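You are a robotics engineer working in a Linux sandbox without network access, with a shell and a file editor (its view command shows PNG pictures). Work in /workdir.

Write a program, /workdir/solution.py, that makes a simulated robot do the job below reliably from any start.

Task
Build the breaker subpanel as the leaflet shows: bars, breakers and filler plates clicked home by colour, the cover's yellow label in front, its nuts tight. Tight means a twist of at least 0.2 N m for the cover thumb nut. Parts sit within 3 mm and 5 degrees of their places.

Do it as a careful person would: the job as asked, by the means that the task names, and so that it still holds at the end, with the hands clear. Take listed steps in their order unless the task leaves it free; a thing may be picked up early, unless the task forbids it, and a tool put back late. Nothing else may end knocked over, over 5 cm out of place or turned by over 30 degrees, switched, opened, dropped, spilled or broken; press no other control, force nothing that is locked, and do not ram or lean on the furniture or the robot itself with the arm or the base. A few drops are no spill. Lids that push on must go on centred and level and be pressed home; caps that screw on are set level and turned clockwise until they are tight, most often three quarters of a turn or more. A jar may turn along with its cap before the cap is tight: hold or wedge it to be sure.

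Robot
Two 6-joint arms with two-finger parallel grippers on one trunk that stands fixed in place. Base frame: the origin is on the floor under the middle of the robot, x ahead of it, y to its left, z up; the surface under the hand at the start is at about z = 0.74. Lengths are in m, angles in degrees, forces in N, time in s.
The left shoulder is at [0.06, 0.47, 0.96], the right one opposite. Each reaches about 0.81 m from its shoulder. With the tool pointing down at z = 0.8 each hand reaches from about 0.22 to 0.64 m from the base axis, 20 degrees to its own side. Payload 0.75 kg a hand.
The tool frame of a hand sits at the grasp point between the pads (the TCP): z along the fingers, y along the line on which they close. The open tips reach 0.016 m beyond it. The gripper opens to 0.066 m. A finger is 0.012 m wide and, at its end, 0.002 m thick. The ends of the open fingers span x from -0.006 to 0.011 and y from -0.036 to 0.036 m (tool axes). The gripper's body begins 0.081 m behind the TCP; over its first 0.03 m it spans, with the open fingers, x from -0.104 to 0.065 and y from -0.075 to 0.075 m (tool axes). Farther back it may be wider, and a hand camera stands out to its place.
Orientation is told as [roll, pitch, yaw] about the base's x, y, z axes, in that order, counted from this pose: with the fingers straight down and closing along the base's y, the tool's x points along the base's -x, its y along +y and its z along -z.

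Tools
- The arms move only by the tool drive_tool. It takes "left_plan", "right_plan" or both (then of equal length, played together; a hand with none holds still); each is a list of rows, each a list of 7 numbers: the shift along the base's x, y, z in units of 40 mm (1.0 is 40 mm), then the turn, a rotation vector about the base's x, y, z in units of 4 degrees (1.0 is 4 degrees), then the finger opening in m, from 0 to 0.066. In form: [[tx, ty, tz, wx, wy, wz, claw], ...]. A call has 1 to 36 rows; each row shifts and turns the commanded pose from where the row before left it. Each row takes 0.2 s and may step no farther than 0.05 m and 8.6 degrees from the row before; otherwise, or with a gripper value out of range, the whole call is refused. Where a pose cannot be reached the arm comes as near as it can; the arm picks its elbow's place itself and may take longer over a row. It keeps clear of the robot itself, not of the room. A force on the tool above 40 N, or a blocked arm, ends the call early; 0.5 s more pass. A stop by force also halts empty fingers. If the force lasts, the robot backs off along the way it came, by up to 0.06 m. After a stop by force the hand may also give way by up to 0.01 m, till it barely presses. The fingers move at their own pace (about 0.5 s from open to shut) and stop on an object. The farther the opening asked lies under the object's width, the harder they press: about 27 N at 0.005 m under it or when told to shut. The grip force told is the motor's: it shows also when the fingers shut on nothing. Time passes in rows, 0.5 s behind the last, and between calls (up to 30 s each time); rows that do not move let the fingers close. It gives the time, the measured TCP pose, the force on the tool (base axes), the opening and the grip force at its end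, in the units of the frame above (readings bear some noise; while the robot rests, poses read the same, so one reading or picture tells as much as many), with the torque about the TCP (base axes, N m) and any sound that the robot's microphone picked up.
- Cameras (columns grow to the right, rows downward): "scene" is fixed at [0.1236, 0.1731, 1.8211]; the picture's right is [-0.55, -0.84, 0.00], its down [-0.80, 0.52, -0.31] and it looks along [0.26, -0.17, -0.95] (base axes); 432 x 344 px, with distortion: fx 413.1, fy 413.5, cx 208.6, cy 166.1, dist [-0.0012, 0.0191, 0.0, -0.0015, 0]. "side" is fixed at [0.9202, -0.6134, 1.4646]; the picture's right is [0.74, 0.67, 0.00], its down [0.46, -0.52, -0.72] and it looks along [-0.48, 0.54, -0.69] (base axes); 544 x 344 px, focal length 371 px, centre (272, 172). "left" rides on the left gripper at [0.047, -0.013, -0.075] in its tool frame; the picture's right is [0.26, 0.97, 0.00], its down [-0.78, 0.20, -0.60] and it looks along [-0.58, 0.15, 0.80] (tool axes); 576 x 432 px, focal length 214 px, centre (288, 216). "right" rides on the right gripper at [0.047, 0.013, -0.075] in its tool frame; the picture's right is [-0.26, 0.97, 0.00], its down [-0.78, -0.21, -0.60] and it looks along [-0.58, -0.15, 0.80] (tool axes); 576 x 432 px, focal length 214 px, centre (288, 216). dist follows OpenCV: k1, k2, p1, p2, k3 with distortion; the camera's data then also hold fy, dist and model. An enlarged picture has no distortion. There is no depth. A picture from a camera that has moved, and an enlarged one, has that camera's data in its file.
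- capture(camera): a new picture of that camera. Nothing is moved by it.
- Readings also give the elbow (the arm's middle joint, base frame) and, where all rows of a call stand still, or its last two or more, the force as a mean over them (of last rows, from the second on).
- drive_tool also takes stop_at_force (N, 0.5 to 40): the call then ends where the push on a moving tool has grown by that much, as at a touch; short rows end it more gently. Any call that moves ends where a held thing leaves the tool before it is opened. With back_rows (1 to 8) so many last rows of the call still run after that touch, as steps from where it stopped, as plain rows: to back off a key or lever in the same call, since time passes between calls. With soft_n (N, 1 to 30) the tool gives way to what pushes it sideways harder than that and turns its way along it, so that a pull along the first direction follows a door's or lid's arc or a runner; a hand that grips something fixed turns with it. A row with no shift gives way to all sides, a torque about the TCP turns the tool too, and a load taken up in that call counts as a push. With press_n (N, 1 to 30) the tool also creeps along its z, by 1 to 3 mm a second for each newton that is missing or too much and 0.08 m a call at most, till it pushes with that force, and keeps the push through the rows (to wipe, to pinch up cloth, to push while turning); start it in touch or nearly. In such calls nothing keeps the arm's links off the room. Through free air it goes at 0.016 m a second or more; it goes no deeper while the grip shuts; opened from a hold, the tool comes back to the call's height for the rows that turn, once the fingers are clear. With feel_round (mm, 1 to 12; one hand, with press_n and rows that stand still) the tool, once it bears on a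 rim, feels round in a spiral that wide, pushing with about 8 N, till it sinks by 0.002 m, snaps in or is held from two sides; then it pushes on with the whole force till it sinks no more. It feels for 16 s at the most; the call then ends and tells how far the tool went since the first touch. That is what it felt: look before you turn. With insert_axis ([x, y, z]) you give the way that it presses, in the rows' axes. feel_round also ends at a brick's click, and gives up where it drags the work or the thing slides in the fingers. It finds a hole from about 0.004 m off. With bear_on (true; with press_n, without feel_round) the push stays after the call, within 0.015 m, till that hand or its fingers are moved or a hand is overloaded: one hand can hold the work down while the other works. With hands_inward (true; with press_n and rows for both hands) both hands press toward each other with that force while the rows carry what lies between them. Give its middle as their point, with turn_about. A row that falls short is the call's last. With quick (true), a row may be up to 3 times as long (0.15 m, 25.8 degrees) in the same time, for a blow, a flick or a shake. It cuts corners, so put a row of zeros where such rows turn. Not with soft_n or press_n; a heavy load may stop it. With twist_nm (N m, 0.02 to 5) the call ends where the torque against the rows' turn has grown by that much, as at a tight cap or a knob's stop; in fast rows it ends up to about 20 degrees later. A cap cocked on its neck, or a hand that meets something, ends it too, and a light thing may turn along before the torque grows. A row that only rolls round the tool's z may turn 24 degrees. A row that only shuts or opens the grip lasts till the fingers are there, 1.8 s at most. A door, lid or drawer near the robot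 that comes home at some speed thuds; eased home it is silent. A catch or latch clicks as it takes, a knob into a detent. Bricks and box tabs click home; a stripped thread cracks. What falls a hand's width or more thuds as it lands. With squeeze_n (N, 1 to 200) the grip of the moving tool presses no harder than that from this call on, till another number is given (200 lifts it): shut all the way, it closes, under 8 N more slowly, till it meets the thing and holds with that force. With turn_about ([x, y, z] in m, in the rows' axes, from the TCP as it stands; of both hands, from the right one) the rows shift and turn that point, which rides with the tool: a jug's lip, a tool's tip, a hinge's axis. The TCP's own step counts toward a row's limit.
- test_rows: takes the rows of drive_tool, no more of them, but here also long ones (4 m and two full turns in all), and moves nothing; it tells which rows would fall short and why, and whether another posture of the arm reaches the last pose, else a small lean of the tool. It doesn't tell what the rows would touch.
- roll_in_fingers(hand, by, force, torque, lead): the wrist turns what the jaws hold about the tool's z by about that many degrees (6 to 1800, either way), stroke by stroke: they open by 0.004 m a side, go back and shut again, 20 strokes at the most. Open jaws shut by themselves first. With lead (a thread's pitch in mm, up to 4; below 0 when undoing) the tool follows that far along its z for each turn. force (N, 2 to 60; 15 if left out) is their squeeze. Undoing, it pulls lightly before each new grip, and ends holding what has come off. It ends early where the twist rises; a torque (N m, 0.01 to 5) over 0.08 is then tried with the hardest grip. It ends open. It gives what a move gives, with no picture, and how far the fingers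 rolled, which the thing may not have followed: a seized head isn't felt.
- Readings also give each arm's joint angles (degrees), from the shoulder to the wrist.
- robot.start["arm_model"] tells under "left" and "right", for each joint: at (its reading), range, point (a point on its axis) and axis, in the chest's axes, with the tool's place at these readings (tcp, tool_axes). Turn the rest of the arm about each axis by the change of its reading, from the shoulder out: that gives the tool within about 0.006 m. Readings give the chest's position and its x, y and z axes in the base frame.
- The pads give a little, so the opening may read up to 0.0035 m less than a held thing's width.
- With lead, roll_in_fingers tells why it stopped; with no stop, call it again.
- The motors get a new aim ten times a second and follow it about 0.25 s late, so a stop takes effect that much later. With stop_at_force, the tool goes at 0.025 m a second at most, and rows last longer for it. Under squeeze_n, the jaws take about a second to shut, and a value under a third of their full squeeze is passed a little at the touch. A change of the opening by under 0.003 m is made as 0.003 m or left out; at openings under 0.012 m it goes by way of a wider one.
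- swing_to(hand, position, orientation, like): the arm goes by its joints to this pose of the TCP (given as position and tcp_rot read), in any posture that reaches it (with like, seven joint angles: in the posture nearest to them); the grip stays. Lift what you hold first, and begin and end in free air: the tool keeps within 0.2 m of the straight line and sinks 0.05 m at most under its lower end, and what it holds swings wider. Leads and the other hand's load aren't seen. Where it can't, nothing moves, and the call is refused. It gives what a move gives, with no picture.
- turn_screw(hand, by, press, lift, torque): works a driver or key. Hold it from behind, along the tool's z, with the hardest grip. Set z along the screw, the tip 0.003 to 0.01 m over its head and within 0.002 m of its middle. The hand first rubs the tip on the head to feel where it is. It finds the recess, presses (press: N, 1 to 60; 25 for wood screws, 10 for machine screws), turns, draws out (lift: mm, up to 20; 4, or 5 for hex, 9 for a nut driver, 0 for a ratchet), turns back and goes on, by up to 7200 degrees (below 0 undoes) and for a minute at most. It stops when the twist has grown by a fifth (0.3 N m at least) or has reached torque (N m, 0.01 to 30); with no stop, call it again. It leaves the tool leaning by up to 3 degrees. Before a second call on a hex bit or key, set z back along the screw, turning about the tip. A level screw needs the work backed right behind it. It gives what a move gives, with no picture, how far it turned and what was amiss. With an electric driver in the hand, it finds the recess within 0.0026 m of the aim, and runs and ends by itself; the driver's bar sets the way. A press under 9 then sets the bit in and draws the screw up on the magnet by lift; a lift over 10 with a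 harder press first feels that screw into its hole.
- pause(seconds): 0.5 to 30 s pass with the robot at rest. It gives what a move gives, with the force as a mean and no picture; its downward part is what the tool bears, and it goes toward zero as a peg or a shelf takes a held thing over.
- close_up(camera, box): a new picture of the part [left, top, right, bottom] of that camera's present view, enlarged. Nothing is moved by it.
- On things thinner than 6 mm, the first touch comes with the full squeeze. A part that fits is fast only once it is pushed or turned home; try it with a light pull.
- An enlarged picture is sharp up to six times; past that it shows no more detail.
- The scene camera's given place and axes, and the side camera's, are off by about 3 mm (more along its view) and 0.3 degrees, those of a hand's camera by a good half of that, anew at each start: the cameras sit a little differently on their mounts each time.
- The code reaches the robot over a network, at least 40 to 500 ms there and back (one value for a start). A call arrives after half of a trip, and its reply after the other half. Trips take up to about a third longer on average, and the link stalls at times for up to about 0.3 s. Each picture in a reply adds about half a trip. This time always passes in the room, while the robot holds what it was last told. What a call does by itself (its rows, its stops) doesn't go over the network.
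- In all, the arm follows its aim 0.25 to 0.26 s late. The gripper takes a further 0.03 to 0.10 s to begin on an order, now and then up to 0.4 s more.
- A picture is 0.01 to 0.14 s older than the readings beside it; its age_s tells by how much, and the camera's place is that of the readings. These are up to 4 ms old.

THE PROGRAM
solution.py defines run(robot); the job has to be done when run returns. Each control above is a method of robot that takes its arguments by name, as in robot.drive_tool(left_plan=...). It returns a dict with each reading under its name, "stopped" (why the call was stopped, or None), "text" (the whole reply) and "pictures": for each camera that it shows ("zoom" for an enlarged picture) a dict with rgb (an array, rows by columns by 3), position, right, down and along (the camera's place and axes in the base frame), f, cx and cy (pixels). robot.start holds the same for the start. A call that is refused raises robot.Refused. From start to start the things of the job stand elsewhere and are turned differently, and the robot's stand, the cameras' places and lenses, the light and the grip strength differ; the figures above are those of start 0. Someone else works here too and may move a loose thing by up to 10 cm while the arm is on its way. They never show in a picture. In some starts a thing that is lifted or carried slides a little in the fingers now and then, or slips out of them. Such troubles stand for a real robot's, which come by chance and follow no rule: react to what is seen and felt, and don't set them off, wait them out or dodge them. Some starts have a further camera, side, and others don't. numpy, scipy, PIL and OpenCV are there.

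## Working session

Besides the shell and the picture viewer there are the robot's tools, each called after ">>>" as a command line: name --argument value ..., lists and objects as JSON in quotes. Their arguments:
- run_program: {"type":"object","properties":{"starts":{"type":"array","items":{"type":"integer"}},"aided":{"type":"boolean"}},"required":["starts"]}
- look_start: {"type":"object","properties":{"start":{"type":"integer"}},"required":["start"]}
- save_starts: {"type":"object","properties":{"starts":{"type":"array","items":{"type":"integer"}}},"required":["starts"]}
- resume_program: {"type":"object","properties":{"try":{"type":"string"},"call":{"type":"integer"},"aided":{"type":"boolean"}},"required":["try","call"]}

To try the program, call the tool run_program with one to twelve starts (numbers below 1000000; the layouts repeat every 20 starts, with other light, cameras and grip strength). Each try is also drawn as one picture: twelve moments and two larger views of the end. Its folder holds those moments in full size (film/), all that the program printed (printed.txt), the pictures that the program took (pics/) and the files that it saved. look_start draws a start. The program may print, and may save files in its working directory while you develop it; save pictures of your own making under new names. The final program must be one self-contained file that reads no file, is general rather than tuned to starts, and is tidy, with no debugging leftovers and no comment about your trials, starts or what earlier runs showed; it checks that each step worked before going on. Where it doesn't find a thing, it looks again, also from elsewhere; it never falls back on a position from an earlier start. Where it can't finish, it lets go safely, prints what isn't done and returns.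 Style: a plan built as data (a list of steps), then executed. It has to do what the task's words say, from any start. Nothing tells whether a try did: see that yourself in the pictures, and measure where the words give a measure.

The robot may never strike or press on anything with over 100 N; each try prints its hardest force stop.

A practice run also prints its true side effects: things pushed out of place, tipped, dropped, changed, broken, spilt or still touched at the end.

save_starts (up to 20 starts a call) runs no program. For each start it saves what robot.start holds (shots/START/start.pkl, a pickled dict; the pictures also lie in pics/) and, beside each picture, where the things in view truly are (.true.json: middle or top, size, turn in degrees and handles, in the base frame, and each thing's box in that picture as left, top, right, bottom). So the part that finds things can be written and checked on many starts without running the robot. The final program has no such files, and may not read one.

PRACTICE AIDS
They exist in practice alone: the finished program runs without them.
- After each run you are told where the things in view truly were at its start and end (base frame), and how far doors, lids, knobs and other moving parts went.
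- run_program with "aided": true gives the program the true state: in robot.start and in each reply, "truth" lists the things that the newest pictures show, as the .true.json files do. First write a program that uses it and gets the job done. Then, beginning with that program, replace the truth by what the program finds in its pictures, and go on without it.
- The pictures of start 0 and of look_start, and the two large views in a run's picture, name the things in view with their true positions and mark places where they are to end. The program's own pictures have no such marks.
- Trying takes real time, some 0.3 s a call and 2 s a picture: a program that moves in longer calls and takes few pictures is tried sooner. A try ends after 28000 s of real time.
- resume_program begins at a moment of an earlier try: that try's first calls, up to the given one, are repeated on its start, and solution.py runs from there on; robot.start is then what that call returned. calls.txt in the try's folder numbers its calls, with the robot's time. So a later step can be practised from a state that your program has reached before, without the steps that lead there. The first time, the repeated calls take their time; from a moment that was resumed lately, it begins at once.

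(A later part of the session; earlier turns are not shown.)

```bash
cd /workdir
for s in 0 40; do echo == $s; grep "^turned\|TRUE cover thumb\|^stroke\|^slow\|ROLL\|heard\|free cyc" runs/023_start$s/log.txt | cut -c1-420 | sed 's/TRUE cover thumb nut/T/; s/the commanded pose is now the measured one//' ; done | head -190
```

```text
== 0
      T [-173.0 -218.0    7.0] yaw -90.0 tilt 0 foot 0
      T [ -89.0 -134.0   96.0] yaw -90.0 tilt 0 foot 89
      T [ -89.0 -134.0   69.0] yaw -90.0 tilt 0 foot 62
stroke 525.0 285.0 0.0
turned 0 tw 0.20 ok 1 i 32/32 [0.3 0.2 0.6] [ 0.1 -0.2 -0.2] [-0.2  1.5 -0.7] [0.06, 0.2, -0.01] w 24.2 M [-0.09, 0.17, 0.02] G 27.5  136.4
turned 240 tw 0.20 ok 1 i 32/32 [0.2 0.7 1.0] [0.5 0.3 1.1] [-0.2  1.9  0.4] [-0.11, 0.15, -0.02] w 24.2 M [0.23, -0.04, -0.03] G 27.1  156.2
turned 480 tw 0.20 ok 1 i 32/32 [0.1 0.8 0.9] [0.4 0.5 1.0] [-0.1  1.8  0.4] [-0.1, 0.16, -0.03] w 24.2 M [0.25, -0.03, -0.01] G 26.6  175.8
turned 720 tw 0.20 ok 1 i 32/32 [0.9 0.2 0.9] [0.8 0.2 1.0] [-0.1  2.1 -0.0] [-0.16, 0.22, -0.06] w 24.2 M [-0.12, 0.27, -0.02] G 27.5  196.0
turned 960 tw 0.20 ok 1 i 32/32 [0.3 0.5 0.4] [0.3 0.4 0.5] [0.1 1.4 0.1] [-0.1, 0.14, -0.01] w 24.2 M [-0.16, 0.3, 0.05] G 27.0  216.2
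turned 1200 tw 0.20 ok 1 i 32/32 [0.6 1.1 0.9] [0.0 0.6 0.2] [ 0.1  1.6 -0.2] [-0.06, 0.14, -0.03] w 24.2 M [-0.02, 0.09, 0.04] G 27.0  235.4
turned 1440 tw 0.20 ok 1 i 32/32 [0.6 1.1 1.4] [0.6 1.0 1.5] [0.2 1.8 0.7] [-0.21, 0.24, 0.0] w 24.2 M [-0.14, 0.29, 0.01] G 27.1  254.8
turned 1680 tw 0.20 ok 1 i 32/32 [0.5 0.5 1.0] [0.5 0.5 1.1] [0.2 1.7 0.4] [-0.18, 0.19, -0.01] w 24.2 M [-0.17, 0.3, 0.01] G 26.9  274.5
      T [ -89.0 -134.0   64.0] yaw 151.0 tilt 0 foot 57
turned 1920 tw 0.20 ok 1 i 32/32 [0.4 1.1 1.4] [0.4 1.0 1.6] [0.2 2.0 1.0] [-0.27, 0.26, -0.02] w 24.2 M [-0.1, 0.34, 0.17] G 27.0  295.0
      T [ -89.0 -134.0   63.0] yaw -88.0 tilt 0 foot 56
   heard/stopped None stopped in row 3 (right hand): the torque grew by the amount asked;  []
turned 2160 tw 0.20 ok 0 i 1/32 [0.3 0.6 0.4] [0.3 0.5 0.7] [0.1 0.5 0.5] [-0.22, 0.21, -0.03] w 24.4 M [-0.08, 0.13, -0.16] G 27.8  308.5
      T [ -89.0 -134.0   63.0] yaw -99.0 tilt 0 foot 56
   heard/stopped None stopped in row 3 (right hand): the torque grew by the amount asked;  []
turned 2168 tw 0.20 ok 0 i 2/32 [-0.6 -0.2 -1.8] [-0.1  0.7 -0.4] [-1.3  0.7  0.1] [0.08, 0.02, -0.03] w 24.4 M [0.12, -0.2, -0.13] G 26.4  315.9
      T [ -89.0 -134.0   63.0] yaw -99.0 tilt 0 foot 56
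   heard/stopped None stopped in row 3 (right hand): the torque grew by the amount asked;  []
turned 2182 tw 0.15 ok 0 i 1/32 [-0.3 -0.6 -2.2] [-0.7 -1.0 -1.9] [-1.0  0.2 -0.4] [-0.24, 0.18, -0.03] w 24.4 M [0.22, -0.05, -0.18] G 27.5  323.6
      T [ -89.0 -135.0   63.0] yaw -99.0 tilt 0 foot 56
   heard/stopped None stopped in row 3 (right hand): the torque grew by the amount asked;  []
turned 2182 tw 0.20 ok 0 i 2/32 [-0.6 -0.0 -0.7] [-0.7  0.1 -0.6] [-1.0  0.1 -0.5] [-0.18, 0.25, 0.03] w 24.4 M [0.1, -0.2, -0.07] G 26.7  331.0
      T [ -89.0 -135.0   63.0] yaw -99.0 tilt 0 foot 56
   heard/stopped None stopped in row 3 (right hand): the torque grew by the amount asked;  []
turned 2182 tw 0.20 ok 0 i 1/32 [-0.7 -0.2 -2.3] [-1.2 -0.8 -2.0] [-1.0  0.1 -1.2] [-0.21, 0.23, 0.03] w 24.4 M [0.19, -0.07, -0.22] G 27.3  338.7
      T [ -89.0 -135.0   63.0] yaw -99.0 tilt 0 foot 56
   heard/stopped None stopped in row 12 (right hand): the torque grew by the amount asked;  []
turned 2182 tw 0.25 ok 0 i 10/32 [-0.9 -0.5 -2.1] [-0.1 -0.0 -1.5] [-0.8  0.6 -0.7] [0.21, -0.12, 0.04] w 24.4 M [0.23, -0.09, -0.11] G 26.8  349.4
      T [ -89.0 -135.0   63.0] yaw -100.0 tilt 0 foot 56
   heard/stopped None stopped in row 32 (right hand): the torque grew by the amount asked;  []
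turned 2182 tw 0.30 ok 0 i 30/32 [-0.4 -0.2 -2.2] [-1.0 -1.9 -2.1] [-0.5  0.9 -0.6] [-0.15, 0.17, 0.0] w 24.4 M [0.15, -0.03, -0.08] G 27.0  370.0
      T [ -89.0 -135.0   63.0] yaw -102.0 tilt 0 foot 56
   heard/stopped None stopped in row 21 (right hand): the held thing left the tool;  []
turned 2182 tw 0.40 ok 0 i 20/32 [-0.1 -0.8 -2.0] [-0.6 -2.1 -0.3] [-17.1  -4.4   0.4] [0.13, -0.04, -0.05] w 0.0 M [0.04, -0.14, -0.01] G 18.9  389.4
      T [ -87.0 -133.0   63.0] yaw -103.0 tilt 0 foot 56
slow 2 [ 0.1 -0.3  1.0] w 25.0 M [0.21, -0.13, 0.14] G 26.7  400.6
slow 4 [-0.1  0.0  1.0] w 24.7 M [0.04, 0.15, 0.11] G 26.5  402.0
slow 6 [-0.1 -0.0  1.3] w 24.7 M [0.11, -0.16, 0.15] G 26.7  403.3
slow 8 [-0.3  0.1  0.8] w 24.4 M [-0.13, 0.04, 0.07] G 27.1  404.8
slow 10 [-0.1  0.2  1.0] w 24.4 M [0.11, -0.21, 0.1] G 26.4  406.1
slow 12 [-0.3  0.0  1.5] w 24.4 M [0.12, -0.21, 0.17] G 26.6  407.5
slow 14 [-0.3  0.1  1.7] w 24.2 M [-0.13, 0.11, 0.21] G 27.2  408.8
slow 16 [-0.3  0.1  2.1] w 24.2 M [0.18, -0.23, 0.25] G 27.3  410.2
slow 18 [-0.4  0.2  2.3] w 24.4 M [-0.2, 0.11, 0.29] G 26.7  411.5
slow 20 [-0.3  0.2  2.4] w 24.4 M [0.24, -0.19, 0.36] G 27.1  412.9
slow 22 [-0.3  0.1  2.3] w 24.4 M [0.22, -0.2, 0.33] G 27.1  414.2
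slow 24 [-0.3  0.2  2.1] w 24.7 M [0.06, -0.04, 0.28] G 27.2  415.6
      T [ -88.0 -135.0   63.0] yaw -104.0 tilt 0 foot 56
ROLL {'by': 120, 'lead': 0.8, 'torque': 0.3, 'force': 25} clock: 438.0 | left_position: [0.1962, 0.6655, 1.0234] | left_tcp_rot: [0.2, -1.0, 54.8] | left_contact_force: [0.5, 0.3, -0.1] | left_mean force: [0.22, 0.09, -0.19] | left_wrist_torque: [0.01, 0.0, 0.0] | left_gripper_width: 0.066 | left_grip_force: 0.0 | left_joint angles: [-55.0, -23.1, 0.0, 120.0, -0.2, 82.1, -0.2] | left_elbow: [0.0239, 0.418, 1.2591] | 
      T [ -90.0 -135.0   63.0] yaw -105.0 tilt 0 foot 56
      T [ -90.0 -135.0   63.0] yaw -105.0 tilt 0 foot 56
      T [-173.0 -160.0    7.0] yaw -90.0 tilt 0 foot 0
      T [  88.0 -135.0   97.0] yaw -90.0 tilt 1 foot 90
      T [  88.0 -135.0   69.0] yaw -93.0 tilt 0 foot 62
stroke 457.5 330.0 19.999999999999993
turned 0 tw 0.20 ok 1 i 17/17 [-0.6  0.2 -1.8] [-0.8 -0.3 -3.2] [-0.8  0.8 -3.0] [0.13, -0.13, -0.08] w 24.4 M [0.13, 0.05, 0.13] G 26.8  480.4
turned 128 tw 0.20 ok 1 i 17/17 [0.5 0.0 2.0] [0.5 0.0 2.0] [0.1 1.0 1.8] [0.1, -0.11, -0.05] w 24.4 M [0.17, -0.2, 0.07] G 27.3  494.8
turned 255 tw 0.20 ok 1 i 17/17 [ 0.0 -0.0  1.9] [ 0.1 -0.0  1.9] [0.1 1.1 1.4] [0.14, -0.24, -0.09] w 24.7 M [0.27, -0.16, 0.12] G 27.1  509.1
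turned 382 tw 0.20 ok 1 i 17/17 [ 0.2 -0.2  0.9] [ 0.5 -0.2  0.1] [-0.2  1.4 -0.3] [0.01, 0.0, 0.07] w 25.0 M [0.16, -0.17, 0.07] G 26.6  522.9
turned 510 tw 0.20 ok 1 i 17/17 [0.7 0.6 2.4] [0.7 0.7 2.3] [0.8 0.8 2.1] [-0.01, -0.35, -0.06] w 24.4 M [0.17, -0.1, 0.07] G 27.0  537.5
turned 638 tw 0.20 ok 1 i 17/17 [0.9 0.4 1.7] [0.9 0.4 1.6] [0.6 1.2 1.5] [0.1, -0.16, -0.12] w 24.4 M [0.18, -0.11, 0.08] G 26.8  551.0
turned 765 tw 0.20 ok 1 i 17/17 [ 0.7 -0.7  2.1] [ 0.9 -0.7  2.0] [-0.1  1.5  1.9] [0.16, -0.28, -0.11] w 24.7 M [0.09, -0.04, 0.1] G 27.1  564.4
turned 892 tw 0.20 ok 1 i 17/17 [ 0.3 -0.2  1.3] [ 0.4 -0.2  1.3] [-0.2  1.3  1.4] [0.17, -0.21, -0.09] w 25.0 M [0.14, -0.08, 0.1] G 26.6  578.6
turned 1020 tw 0.20 ok 1 i 17/17 [0.2 0.1 2.1] [0.5 0.1 2.1] [0.3 1.0 1.7] [0.1, -0.21, -0.11] w 24.7 M [0.14, -0.13, 0.11] G 27.1  592.5
turned 1148 tw 0.20 ok 1 i 17/17 [-0.4  0.3  1.2] [-0.3  0.2  1.2] [0.0 0.9 1.5] [0.0, -0.06, -0.02] w 24.2 M [0.13, -0.11, 0.09] G 26.8  607.2
turned 1275 tw 0.20 ok 1 i 17/17 [0.3 0.1 1.5] [0.6 0.1 1.6] [-0.1  1.1  1.4] [0.04, -0.36, -0.08] w 24.4 M [0.1, -0.06, 0.12] G 26.9  621.5
turned 1402 tw 0.20 ok 1 i 17/17 [0.1 0.1 1.6] [0.2 0.2 1.7] [0.2 0.9 1.5] [0.14, -0.31, -0.1] w 25.0 M [0.18, -0.12, 0.07] G 27.3  635.3
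turned 1530 tw 0.20 ok 1 i 17/17 [ 0.3 -0.5  2.0] [ 0.8 -0.2  1.8] [0.7 1.0 1.6] [0.07, -0.1, -0.05] w 24.7 M [0.11, 0.02, 0.09] G 26.5  649.1
turned 1658 tw 0.20 ok 1 i 17/17 [-0.0 -0.2  1.4] [-0.0 -0.1  1.3] [0.3 1.0 1.3] [0.13, -0.28, -0.09] w 24.4 M [0.1, -0.03, 0.08] G 27.0  663.4
      T [  89.0 -135.0   64.0] yaw -73.0 tilt 0 foot 57
turned 1785 tw 0.20 ok 1 i 17/17 [-0.2  0.1  1.1] [-0.1  0.2  1.2] [-0.1  1.0  1.1] [0.18, -0.25, -0.1] w 24.4 M [0.15, -0.08, 0.12] G 26.9  679.0
      T [  88.0 -135.0   64.0] yaw 163.0 tilt 0 foot 57
turned 1912 tw 0.20 ok 1 i 17/17 [-0.2 -0.1  2.1] [0.2 0.1 1.8] [0.1 1.2 1.5] [0.15, -0.26, -0.12] w 24.7 M [0.21, -0.17, 0.08] G 27.2  693.9
      T [  88.0 -135.0   63.0] yaw 36.0 tilt 0 foot 56
turned 2040 tw 0.20 ok 1 i 17/17 [ 0.7 -0.6  2.2] [ 1.1 -0.7  1.3] [-0.4  1.5  1.2] [0.02, -0.04, -0.05] w 25.0 M [0.29, -0.17, 0.28] G 27.0  708.2
      T [  89.0 -135.0   63.0] yaw -91.0 tilt 0 foot 56
   heard/stopped None stopped in row 7 (right hand): the torque grew by the amount asked;  []
turned 2168 tw 0.20 ok 0 i 4/17 [-0.3  0.2  1.2] [ 0.3 -0.0  1.2] [-0.4 -0.5  1.0] [0.1, -0.29, -0.14] w 24.4 M [-0.04, -0.2, -0.26] G 26.9  721.0
      T [  89.0 -135.0   63.0] yaw -103.0 tilt 0 foot 56
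   heard/stopped None stopped in row 3 (right hand): the torque grew by the amount asked;  []
turned 2198 tw 0.20 ok 0 i 1/17 [-0.1  1.9 -2.2] [-0.4  0.7 -5.3] [-0.1 -1.7 -4.8] [-0.08, -0.1, 0.02] w 24.4 M [-0.03, -0.28, -0.29] G 27.1  728.9
      T [  88.0 -135.0   63.0] yaw -104.0 tilt 0 foot 56
   heard/stopped None stopped in row 3 (right hand): the torque grew by the amount asked;  []
turned 2205 tw 0.15 ok 0 i 1/17 [-0.9  2.1 -1.0] [ 0.1  0.6 -5.5] [-0.1 -2.2 -4.5] [0.25, -0.22, -0.16] w 24.4 M [-0.04, -0.26, -0.23] G 27.1  736.2
      T [  88.0 -135.0   63.0] yaw -104.0 tilt 0 foot 56
turned 2205 tw 0.20 ok 1 i 17/17 [-0.5  2.6 -2.9] [-0.0  1.0 -2.4] [-1.8  1.9 -1.3] [-0.2, 0.05, 0.1] w 24.4 M [0.11, -0.21, 0.17] G 26.8  748.7
      T [  88.0 -135.0   63.0] yaw -108.0 tilt 0 foot 56
   heard/stopped None stopped in row 3 (right hand): the torque grew by the amount asked;  []
turned 2205 tw 0.20 ok 0 i 2/17 [ 0.0 -0.1 -3.0] [-0.1 -0.2 -3.8] [-0.5 -1.8 -3.8] [0.09, -0.36, -0.09] w 24.4 M [0.02, -0.23, -0.19] G 27.1  760.3
      T [  88.0 -135.0   63.0] yaw -108.0 tilt 0 foot 56
   heard/stopped None stopped in row 3 (right hand): the torque grew by the amount asked;  []
turned 2205 tw 0.25 ok 0 i 2/17 [-1.0  1.4 -2.3] [ 0.4 -0.0 -4.3] [-0.8 -2.5 -4.5] [-0.06, -0.12, -0.06] w 24.7 M [0.06, -0.16, -0.07] G 27.3  768.3
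      T [  88.0 -135.0   63.0] yaw -108.0 tilt 0 foot 56
turned 2205 tw 0.30 ok 1 i 17/17 [-0.4 -0.1 -2.7] [ 0.4  0.1 -1.0] [-2.3  2.0 -1.3] [-0.11, 0.08, 0.1] w 24.4 M [0.22, -0.1, 0.15] G 27.4  780.6
      T [  88.0 -135.0   63.0] yaw -108.0 tilt 0 foot 56
turned 2205 tw 0.40 ok 1 i 17/17 [-0.3 -0.3  1.9] [0.5 0.1 1.4] [-0.6  1.3  0.7] [-0.24, 0.24, 0.08] w 24.4 M [0.24, -0.12, 0.12] G 27.5  796.7
      T [  88.0 -135.0   63.0] yaw -109.0 tilt 0 foot 56
slow 2 [ 0.1 -0.2  0.9] w 24.7 M [0.0, 0.21, 0.2] G 27.3  808.1
slow 4 [ 0.1 -0.3  1.0] w 24.7 M [-0.02, 0.15, 0.23] G 27.7  809.5
slow 6 [ 0.2 -0.3  0.4] w 24.4 M [-0.02, 0.26, 0.18] G 27.1  810.8
slow 8 [ 0.2 -0.2  0.7] w 24.4 M [-0.01, 0.19, 0.08] G 27.0  812.2
slow 10 [ 0.2 -0.3  0.9] w 24.4 M [0.01, 0.17, 0.16] G 26.7  813.5
slow 12 [-0.1 -0.6  1.2] w 24.4 M [0.04, 0.2, 0.26] G 27.1  814.9
slow 14 [-0.0 -0.6  1.6] w 24.2 M [-0.05, 0.14, 0.31] G 26.6  816.2
slow 16 [-0.2 -0.6  1.7] w 24.4 M [0.1, 0.03, 0.31] G 27.2  817.6
slow 18 [-0.2 -0.7  2.2] w 24.4 M [-0.01, 0.18, 0.4] G 27.2  819.0
slow 20 [-0.4 -0.7  2.1] w 24.7 M [-0.04, 0.26, 0.4] G 26.9  820.3
slow 22 [-0.3 -1.0  1.7] w 24.7 M [-0.15, 0.23, 0.33] G 27.1  821.7
slow 24 [-0.1 -0.7  2.0] w 24.7 M [-0.02, 0.16, 0.36] G 26.9  823.2
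      T [  89.0 -135.0   63.0] yaw -111.0 tilt 0 foot 56
      T [  89.0 -135.0   63.0] yaw -111.0 tilt 0 foot 56
== 40
      T [-173.0 -218.0    7.0] yaw -90.0 tilt 0 foot 0
      T [ -88.0 -134.0   96.0] yaw -90.0 tilt 0 foot 89
      T [ -89.0 -134.0   69.0] yaw -90.0 tilt 0 foot 62
stroke 525.0 285.0 0.0
ROLL {'by': 900, 'lead': 0.8, 'torque': 0.2, 'force': 25} clock: 163.6 | left_position: [0.1959, 0.6656, 1.0228] | left_tcp_rot: [0.1, -1.0, 54.9] | left_contact_force: [-0.6, -1.0, -0.1] | left_wrist_torque: [0.0, 0.01, 0.05] | left_gripper_width: 0.0661 | left_grip_force: 0.1 | left_joint angles: [-55.2, -23.1, 0.0, 120.1, -0.1, 82.0, -0.3] | left_elbow: [0.024, 0.418, 1.2588] | right_position: [0.399, -0.1267, 0.8
      T [ -90.0 -135.0   68.0] yaw -165.0 tilt 0 foot 61
ROLL {'by': 900, 'lead': 0.8, 'torque': 0.2, 'force': 25} clock: 226.7 | left_position: [0.1959, 0.6656, 1.0229] | left_tcp_rot: [0.1, -1.0, 54.9] | left_contact_force: [-0.4, 0.2, 0.2] | left_mean force: [0.11, 0.06, -0.03] | left_wrist_torque: [0.02, 0.04, 0.01] | left_gripper_width: 0.0661 | left_grip_force: 0.0 | left_joint angles: [-55.2, -23.1, 0.0, 120.1, -0.1, 82.0, -0.3] | left_elbow: [0.024, 0.418, 1.2588] 
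      T [ -90.0 -135.0   67.0] yaw 139.0 tilt 0 foot 60
ROLL {'by': 900, 'lead': 0.8, 'torque': 0.2, 'force': 25} clock: 289.0 | left_position: [0.1959, 0.6656, 1.0229] | left_tcp_rot: [0.1, -1.0, 54.9] | left_contact_force: [0.6, -0.3, -1.4] | left_mean force: [-0.02, -0.1, 0.02] | left_wrist_torque: [-0.05, -0.03, 0.01] | left_gripper_width: 0.0661 | left_grip_force: 0.1 | left_joint angles: [-55.2, -23.1, 0.0, 120.1, -0.1, 82.0, -0.3] | left_elbow: [0.024, 0.418, 1.258
      T [ -90.0 -135.0   65.0] yaw 128.0 tilt 0 foot 58
turned 2100 tw 0.15 ok 1 i 32/32 [-1.3  0.7 -0.0] [-0.8 -0.3 -1.9] [-1.4  0.4 -3.0] [0.43, -0.23, 0.0] w 24.6 M [0.21, -0.13, 0.03] G 33.1  315.4
      T [ -90.0 -135.0   64.0] yaw -113.0 tilt 0 foot 57
turned 2100 tw 0.20 ok 1 i 32/32 [0.3 1.1 0.9] [0.3 1.0 1.0] [-1.5  1.5  0.2] [-0.16, -0.05, 0.03] w 24.4 M [-0.08, 0.29, 0.0] G 33.1  334.8
      T [ -89.0 -135.0   63.0] yaw 6.0 tilt 0 foot 56
   heard/stopped None stopped in row 15 (right hand): the torque grew by the amount asked;  []
turned 2100 tw 0.20 ok 0 i 14/32 [0.1 1.0 1.1] [-0.0  0.9  1.4] [-1.2  0.1  1.0] [-0.13, -0.08, 0.01] w 24.4 M [0.08, -0.06, -0.16] G 33.2  350.6
      T [ -89.0 -134.0   63.0] yaw -98.0 tilt 0 foot 56
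   heard/stopped None stopped in row 3 (right hand): the torque grew by the amount asked;  []
turned 2100 tw 0.25 ok 0 i 2/32 [-1.1 -0.2 -1.4] [-1.1 -0.6  0.4] [-0.5 -0.2  0.7] [-0.44, 0.15, 0.0] w 24.4 M [0.07, -0.16, -0.24] G 33.4  359.9
      T [ -90.0 -135.0   63.0] yaw -101.0 tilt 0 foot 56
   heard/stopped None stopped in row 4 (right hand): the torque grew by the amount asked;  []
turned 2100 tw 0.30 ok 0 i 2/32 [-1.5  0.3 -1.7] [-1.3  0.1 -1.3] [-1.2 -0.1 -0.9] [0.08, 0.01, -0.01] w 24.4 M [0.21, -0.17, -0.16] G 32.6  367.6
      T [ -90.0 -135.0   63.0] yaw -104.0 tilt 0 foot 56
turned 2100 tw 0.40 ok 1 i 32/32 [-0.7  0.4 -1.7] [0.0 0.8 0.6] [ 0.7 -4.3 -0.1] [-0.02, -0.17, 0.06] w 24.4 M [0.12, -0.13, 0.4] G 32.9  386.4
      T [ -90.0 -134.0   63.0] yaw -108.0 tilt 0 foot 56
slow 2 [ 0.3 -0.0  1.7] w 24.9 M [0.2, -0.16, 0.22] G 33.0  399.6
slow 4 [0.3 0.1 1.9] w 24.9 M [0.17, -0.09, 0.28] G 33.2  400.9
slow 6 [-0.1  0.1  1.7] w 24.9 M [-0.08, 0.19, 0.26] G 32.9  402.1
slow 8 [-0.1  0.2  1.9] w 24.9 M [0.14, -0.23, 0.31] G 32.8  403.4
slow 10 [-0.2 -0.0  1.4] w 24.6 M [0.03, 0.04, 0.21] G 33.5  404.7
slow 12 [-0.3 -0.1  1.0] w 24.6 M [0.07, 0.04, 0.13] G 32.8  406.0
slow 14 [-0.3 -0.1  0.8] w 24.4 M [0.14, 0.05, 0.18] G 33.2  407.3
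slow 16 [-0.2 -0.0  0.6] w 24.4 M [0.01, 0.08, 0.11] G 33.1  408.6
slow 18 [-0.4 -0.1  0.9] w 24.4 M [-0.03, 0.1, 0.14] G 32.9  409.9
slow 20 [-0.3 -0.2  1.6] w 24.1 M [-0.24, 0.11, 0.21] G 33.1  411.2
slow 22 [-0.3 -0.1  2.1] w 24.1 M [0.08, -0.27, 0.33] G 33.2  412.5
slow 24 [-0.4 -0.2  2.5] w 24.1 M [-0.26, 0.17, 0.41] G 33.1  413.8
      T [ -90.0 -134.0   63.0] yaw -110.0 tilt 0 foot 56
ROLL {'by': 120, 'lead': 0.8, 'torque': 0.3, 'force': 25} clock: 430.2 | left_position: [0.1959, 0.6656, 1.0229] | left_tcp_rot: [0.1, -1.0, 54.9] | left_contact_force: [0.2, -0.2, -0.5] | left_mean force: [-0.11, 0.27, -0.05] | left_wrist_torque: [0.0, -0.01, 0.02] | left_gripper_width: 0.0661 | left_grip_force: 0.1 | left_joint angles: [-55.2, -23.1, 0.0, 120.1, -0.1, 82.0, -0.4] | left_elbow: [0.024, 0.418, 1.2588
      T [ -90.0 -134.0   63.0] yaw -110.0 tilt 0 foot 56
      T [ -90.0 -134.0   63.0] yaw -110.0 tilt 0 foot 56
      T [-173.0 -160.0    7.0] yaw -90.0 tilt 0 foot 0
      T [  88.0 -134.0   96.0] yaw -89.0 tilt 0 foot 88
      T [  88.0 -134.0   69.0] yaw -89.0 tilt 0 foot 62
stroke 457.5 330.0 19.999999999999993
turned 0 tw 0.15 ok 1 i 17/17 [0.9 0.0 1.3] [ 0.7 -0.5  0.6] [-0.5  1.2  0.0] [0.03, -0.37, -0.07] w 24.6 M [0.37, -0.09, 0.07] G 33.1  479.9
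turned 128 tw 0.15 ok 1 i 17/17 [0.5 0.4 1.6] [0.5 0.4 2.5] [0.2 0.6 2.0] [-0.1, -0.1, -0.02] w 24.1 M [0.37, -0.19, 0.12] G 33.0  494.8
turned 255 tw 0.15 ok 1 i 17/17 [0.2 0.1 2.6] [0.7 0.3 1.8] [-0.1  0.5 -1.1] [-0.26, 0.21, 0.04] w 24.6 M [0.36, -0.13, 0.09] G 32.7  508.2
turned 382 tw 0.15 ok 1 i 17/17 [-0.0  0.5  3.2] [0.4 1.1 2.5] [0.5 0.5 1.8] [-0.07, -0.06, 0.02] w 24.9 M [0.13, -0.22, 0.1] G 32.6  522.6
turned 510 tw 0.15 ok 1 i 17/17 [-0.2  0.2  2.9] [0.4 0.4 2.3] [0.3 0.5 1.4] [-0.01, -0.23, -0.05] w 24.6 M [0.04, 0.08, 0.1] G 33.3  537.4
turned 638 tw 0.15 ok 1 i 17/17 [0.0 0.7 2.5] [0.5 0.9 2.1] [0.6 0.2 1.6] [-0.28, 0.29, 0.12] w 24.1 M [0.06, -0.24, 0.08] G 33.0  550.5
turned 765 tw 0.15 ok 1 i 17/17 [0.2 0.2 2.6] [1.0 0.3 2.1] [0.6 0.6 1.6] [-0.25, 0.31, 0.07] w 24.4 M [0.36, -0.15, 0.11] G 33.2  564.0
turned 892 tw 0.15 ok 1 i 17/17 [0.4 0.4 2.8] [0.6 0.5 2.8] [0.3 0.3 2.0] [0.04, -0.21, -0.11] w 24.9 M [0.19, -0.21, 0.07] G 33.2  579.0
turned 1020 tw 0.15 ok 1 i 17/17 [-0.4  0.7  2.9] [0.4 0.3 2.2] [-0.1  0.6 -0.4] [-0.13, -0.02, 0.0] w 24.4 M [0.04, 0.05, 0.1] G 32.7  592.9
turned 1148 tw 0.15 ok 1 i 17/17 [-0.1  0.1  1.7] [0.3 0.4 2.0] [0.3 0.4 1.9] [-0.26, 0.3, 0.11] w 24.1 M [0.15, -0.22, 0.09] G 33.2  606.4
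turned 1275 tw 0.15 ok 1 i 17/17 [ 0.4 -0.1  2.8] [ 0.6 -0.0  2.7] [0.3 0.7 2.1] [0.05, -0.33, -0.07] w 24.4 M [0.27, -0.1, 0.09] G 32.8  621.1
turned 1402 tw 0.15 ok 1 i 17/17 [0.2 0.4 2.5] [0.3 0.7 2.7] [0.5 0.3 2.0] [0.03, -0.31, -0.08] w 24.9 M [0.0, 0.11, 0.05] G 33.6  635.9
turned 1530 tw 0.15 ok 1 i 17/17 [0.4 0.6 2.6] [0.7 0.7 2.1] [0.6 0.2 1.6] [-0.01, -0.3, -0.1] w 24.6 M [-0.02, 0.19, 0.02] G 32.7  649.6
turned 1658 tw 0.15 ok 1 i 17/17 [0.1 0.2 1.9] [0.4 0.4 2.0] [0.4 0.3 1.5] [-0.22, 0.14, 0.04] w 24.1 M [0.21, -0.27, 0.1] G 33.1  662.6
      T [  88.0 -135.0   64.0] yaw -75.0 tilt 0 foot 57
turned 1785 tw 0.15 ok 1 i 17/17 [ 0.2 -0.3  2.5] [0.6 0.0 2.0] [0.3 0.5 1.5] [-0.1, 0.11, 0.02] w 24.4 M [0.26, -0.23, 0.11] G 33.2  677.3
      T [  88.0 -135.0   64.0] yaw 159.0 tilt 0 foot 57
turned 1912 tw 0.15 ok 1 i 17/17 [ 0.2 -0.2  2.9] [ 0.4 -0.2  2.3] [0.1 0.6 1.9] [-0.22, 0.25, 0.1] w 24.9 M [-0.15, 0.27, -0.03] G 32.9  691.3
      T [  88.0 -135.0   63.0] yaw 32.0 tilt 0 foot 56
   heard/stopped None stopped in row 19 (right hand): the torque grew by the amount asked;  []
turned 2040 tw 0.15 ok 0 i 17/17 [0.4 0.6 2.8] [0.4 0.6 2.8] [0.7 0.2 2.1] [0.03, -0.33, -0.09] w 24.4 M [-0.2, 0.2, -0.21] G 32.9  705.9
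      T [  88.0 -135.0   63.0] yaw -94.0 tilt 0 foot 56
   heard/stopped None stopped in row 2 (right hand): the torque grew by the amount asked;  []
turned 2168 tw 0.15 ok 0 i 0/17 [-0.4 -1.1 -1.8] [-0.0  0.5  2.1] [ 0.6 -0.5  1.4] [-0.21, 0.09, 0.05] w 24.4 M [-0.04, -0.19, -0.28] G 33.1  716.6
      T [  88.0 -135.0   63.0] yaw -99.0 tilt 0 foot 56
   heard/stopped None stopped in row 3 (right hand): the torque grew by the amount asked;  []
turned 2168 tw 0.15 ok 0 i 0/17 [ 0.2  0.3 -2.1] [ 0.8 -0.5 -4.5] [ 0.4 -1.7 -5.8] [0.0, 0.04, 0.08] w 24.4 M [-0.04, -0.2, -0.39] G 33.2  723.1
      T [  88.0 -135.0   63.0] yaw -101.0 tilt 0 foot 56
```

```bash
cd /workdir && wc -l src/*.py && ls runs
```

```text
   79 src/a_head.py
   79 src/b_solids.py
  205 src/c_vision.py
   65 src/d_chain.py
  154 src/e_models.py
  204 src/f_survey.py
  276 src/g_hand.py
  229 src/h_plan.py
  444 src/i_job.py
 1735 total
002_start1
003_start1
004_start1
005_start8
006_start8
007_start8
008_start8
009_start16
009_start8
010_start15
010_start16
010_start19
010_start3
011_start11
011_start3
012_start3
013_start11
013_start3
014_start11
014_start3
015_start23
015_start3
016_start23
016_start3
016_start43
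016_start63
017_start0
017_start1
017_start10
017_start18
017_start2
017_start4
017_start5
017_start6
017_start7
017_start9
018_start3
019_start23
019_start3
020_start23
020_start5
021_start24
021_start3
022_start0
022_start1
022_start3
022_start5
023_start0
023_start1
023_start18
023_start20
023_start3
023_start40
023_start5
023_start6
023_start7
```

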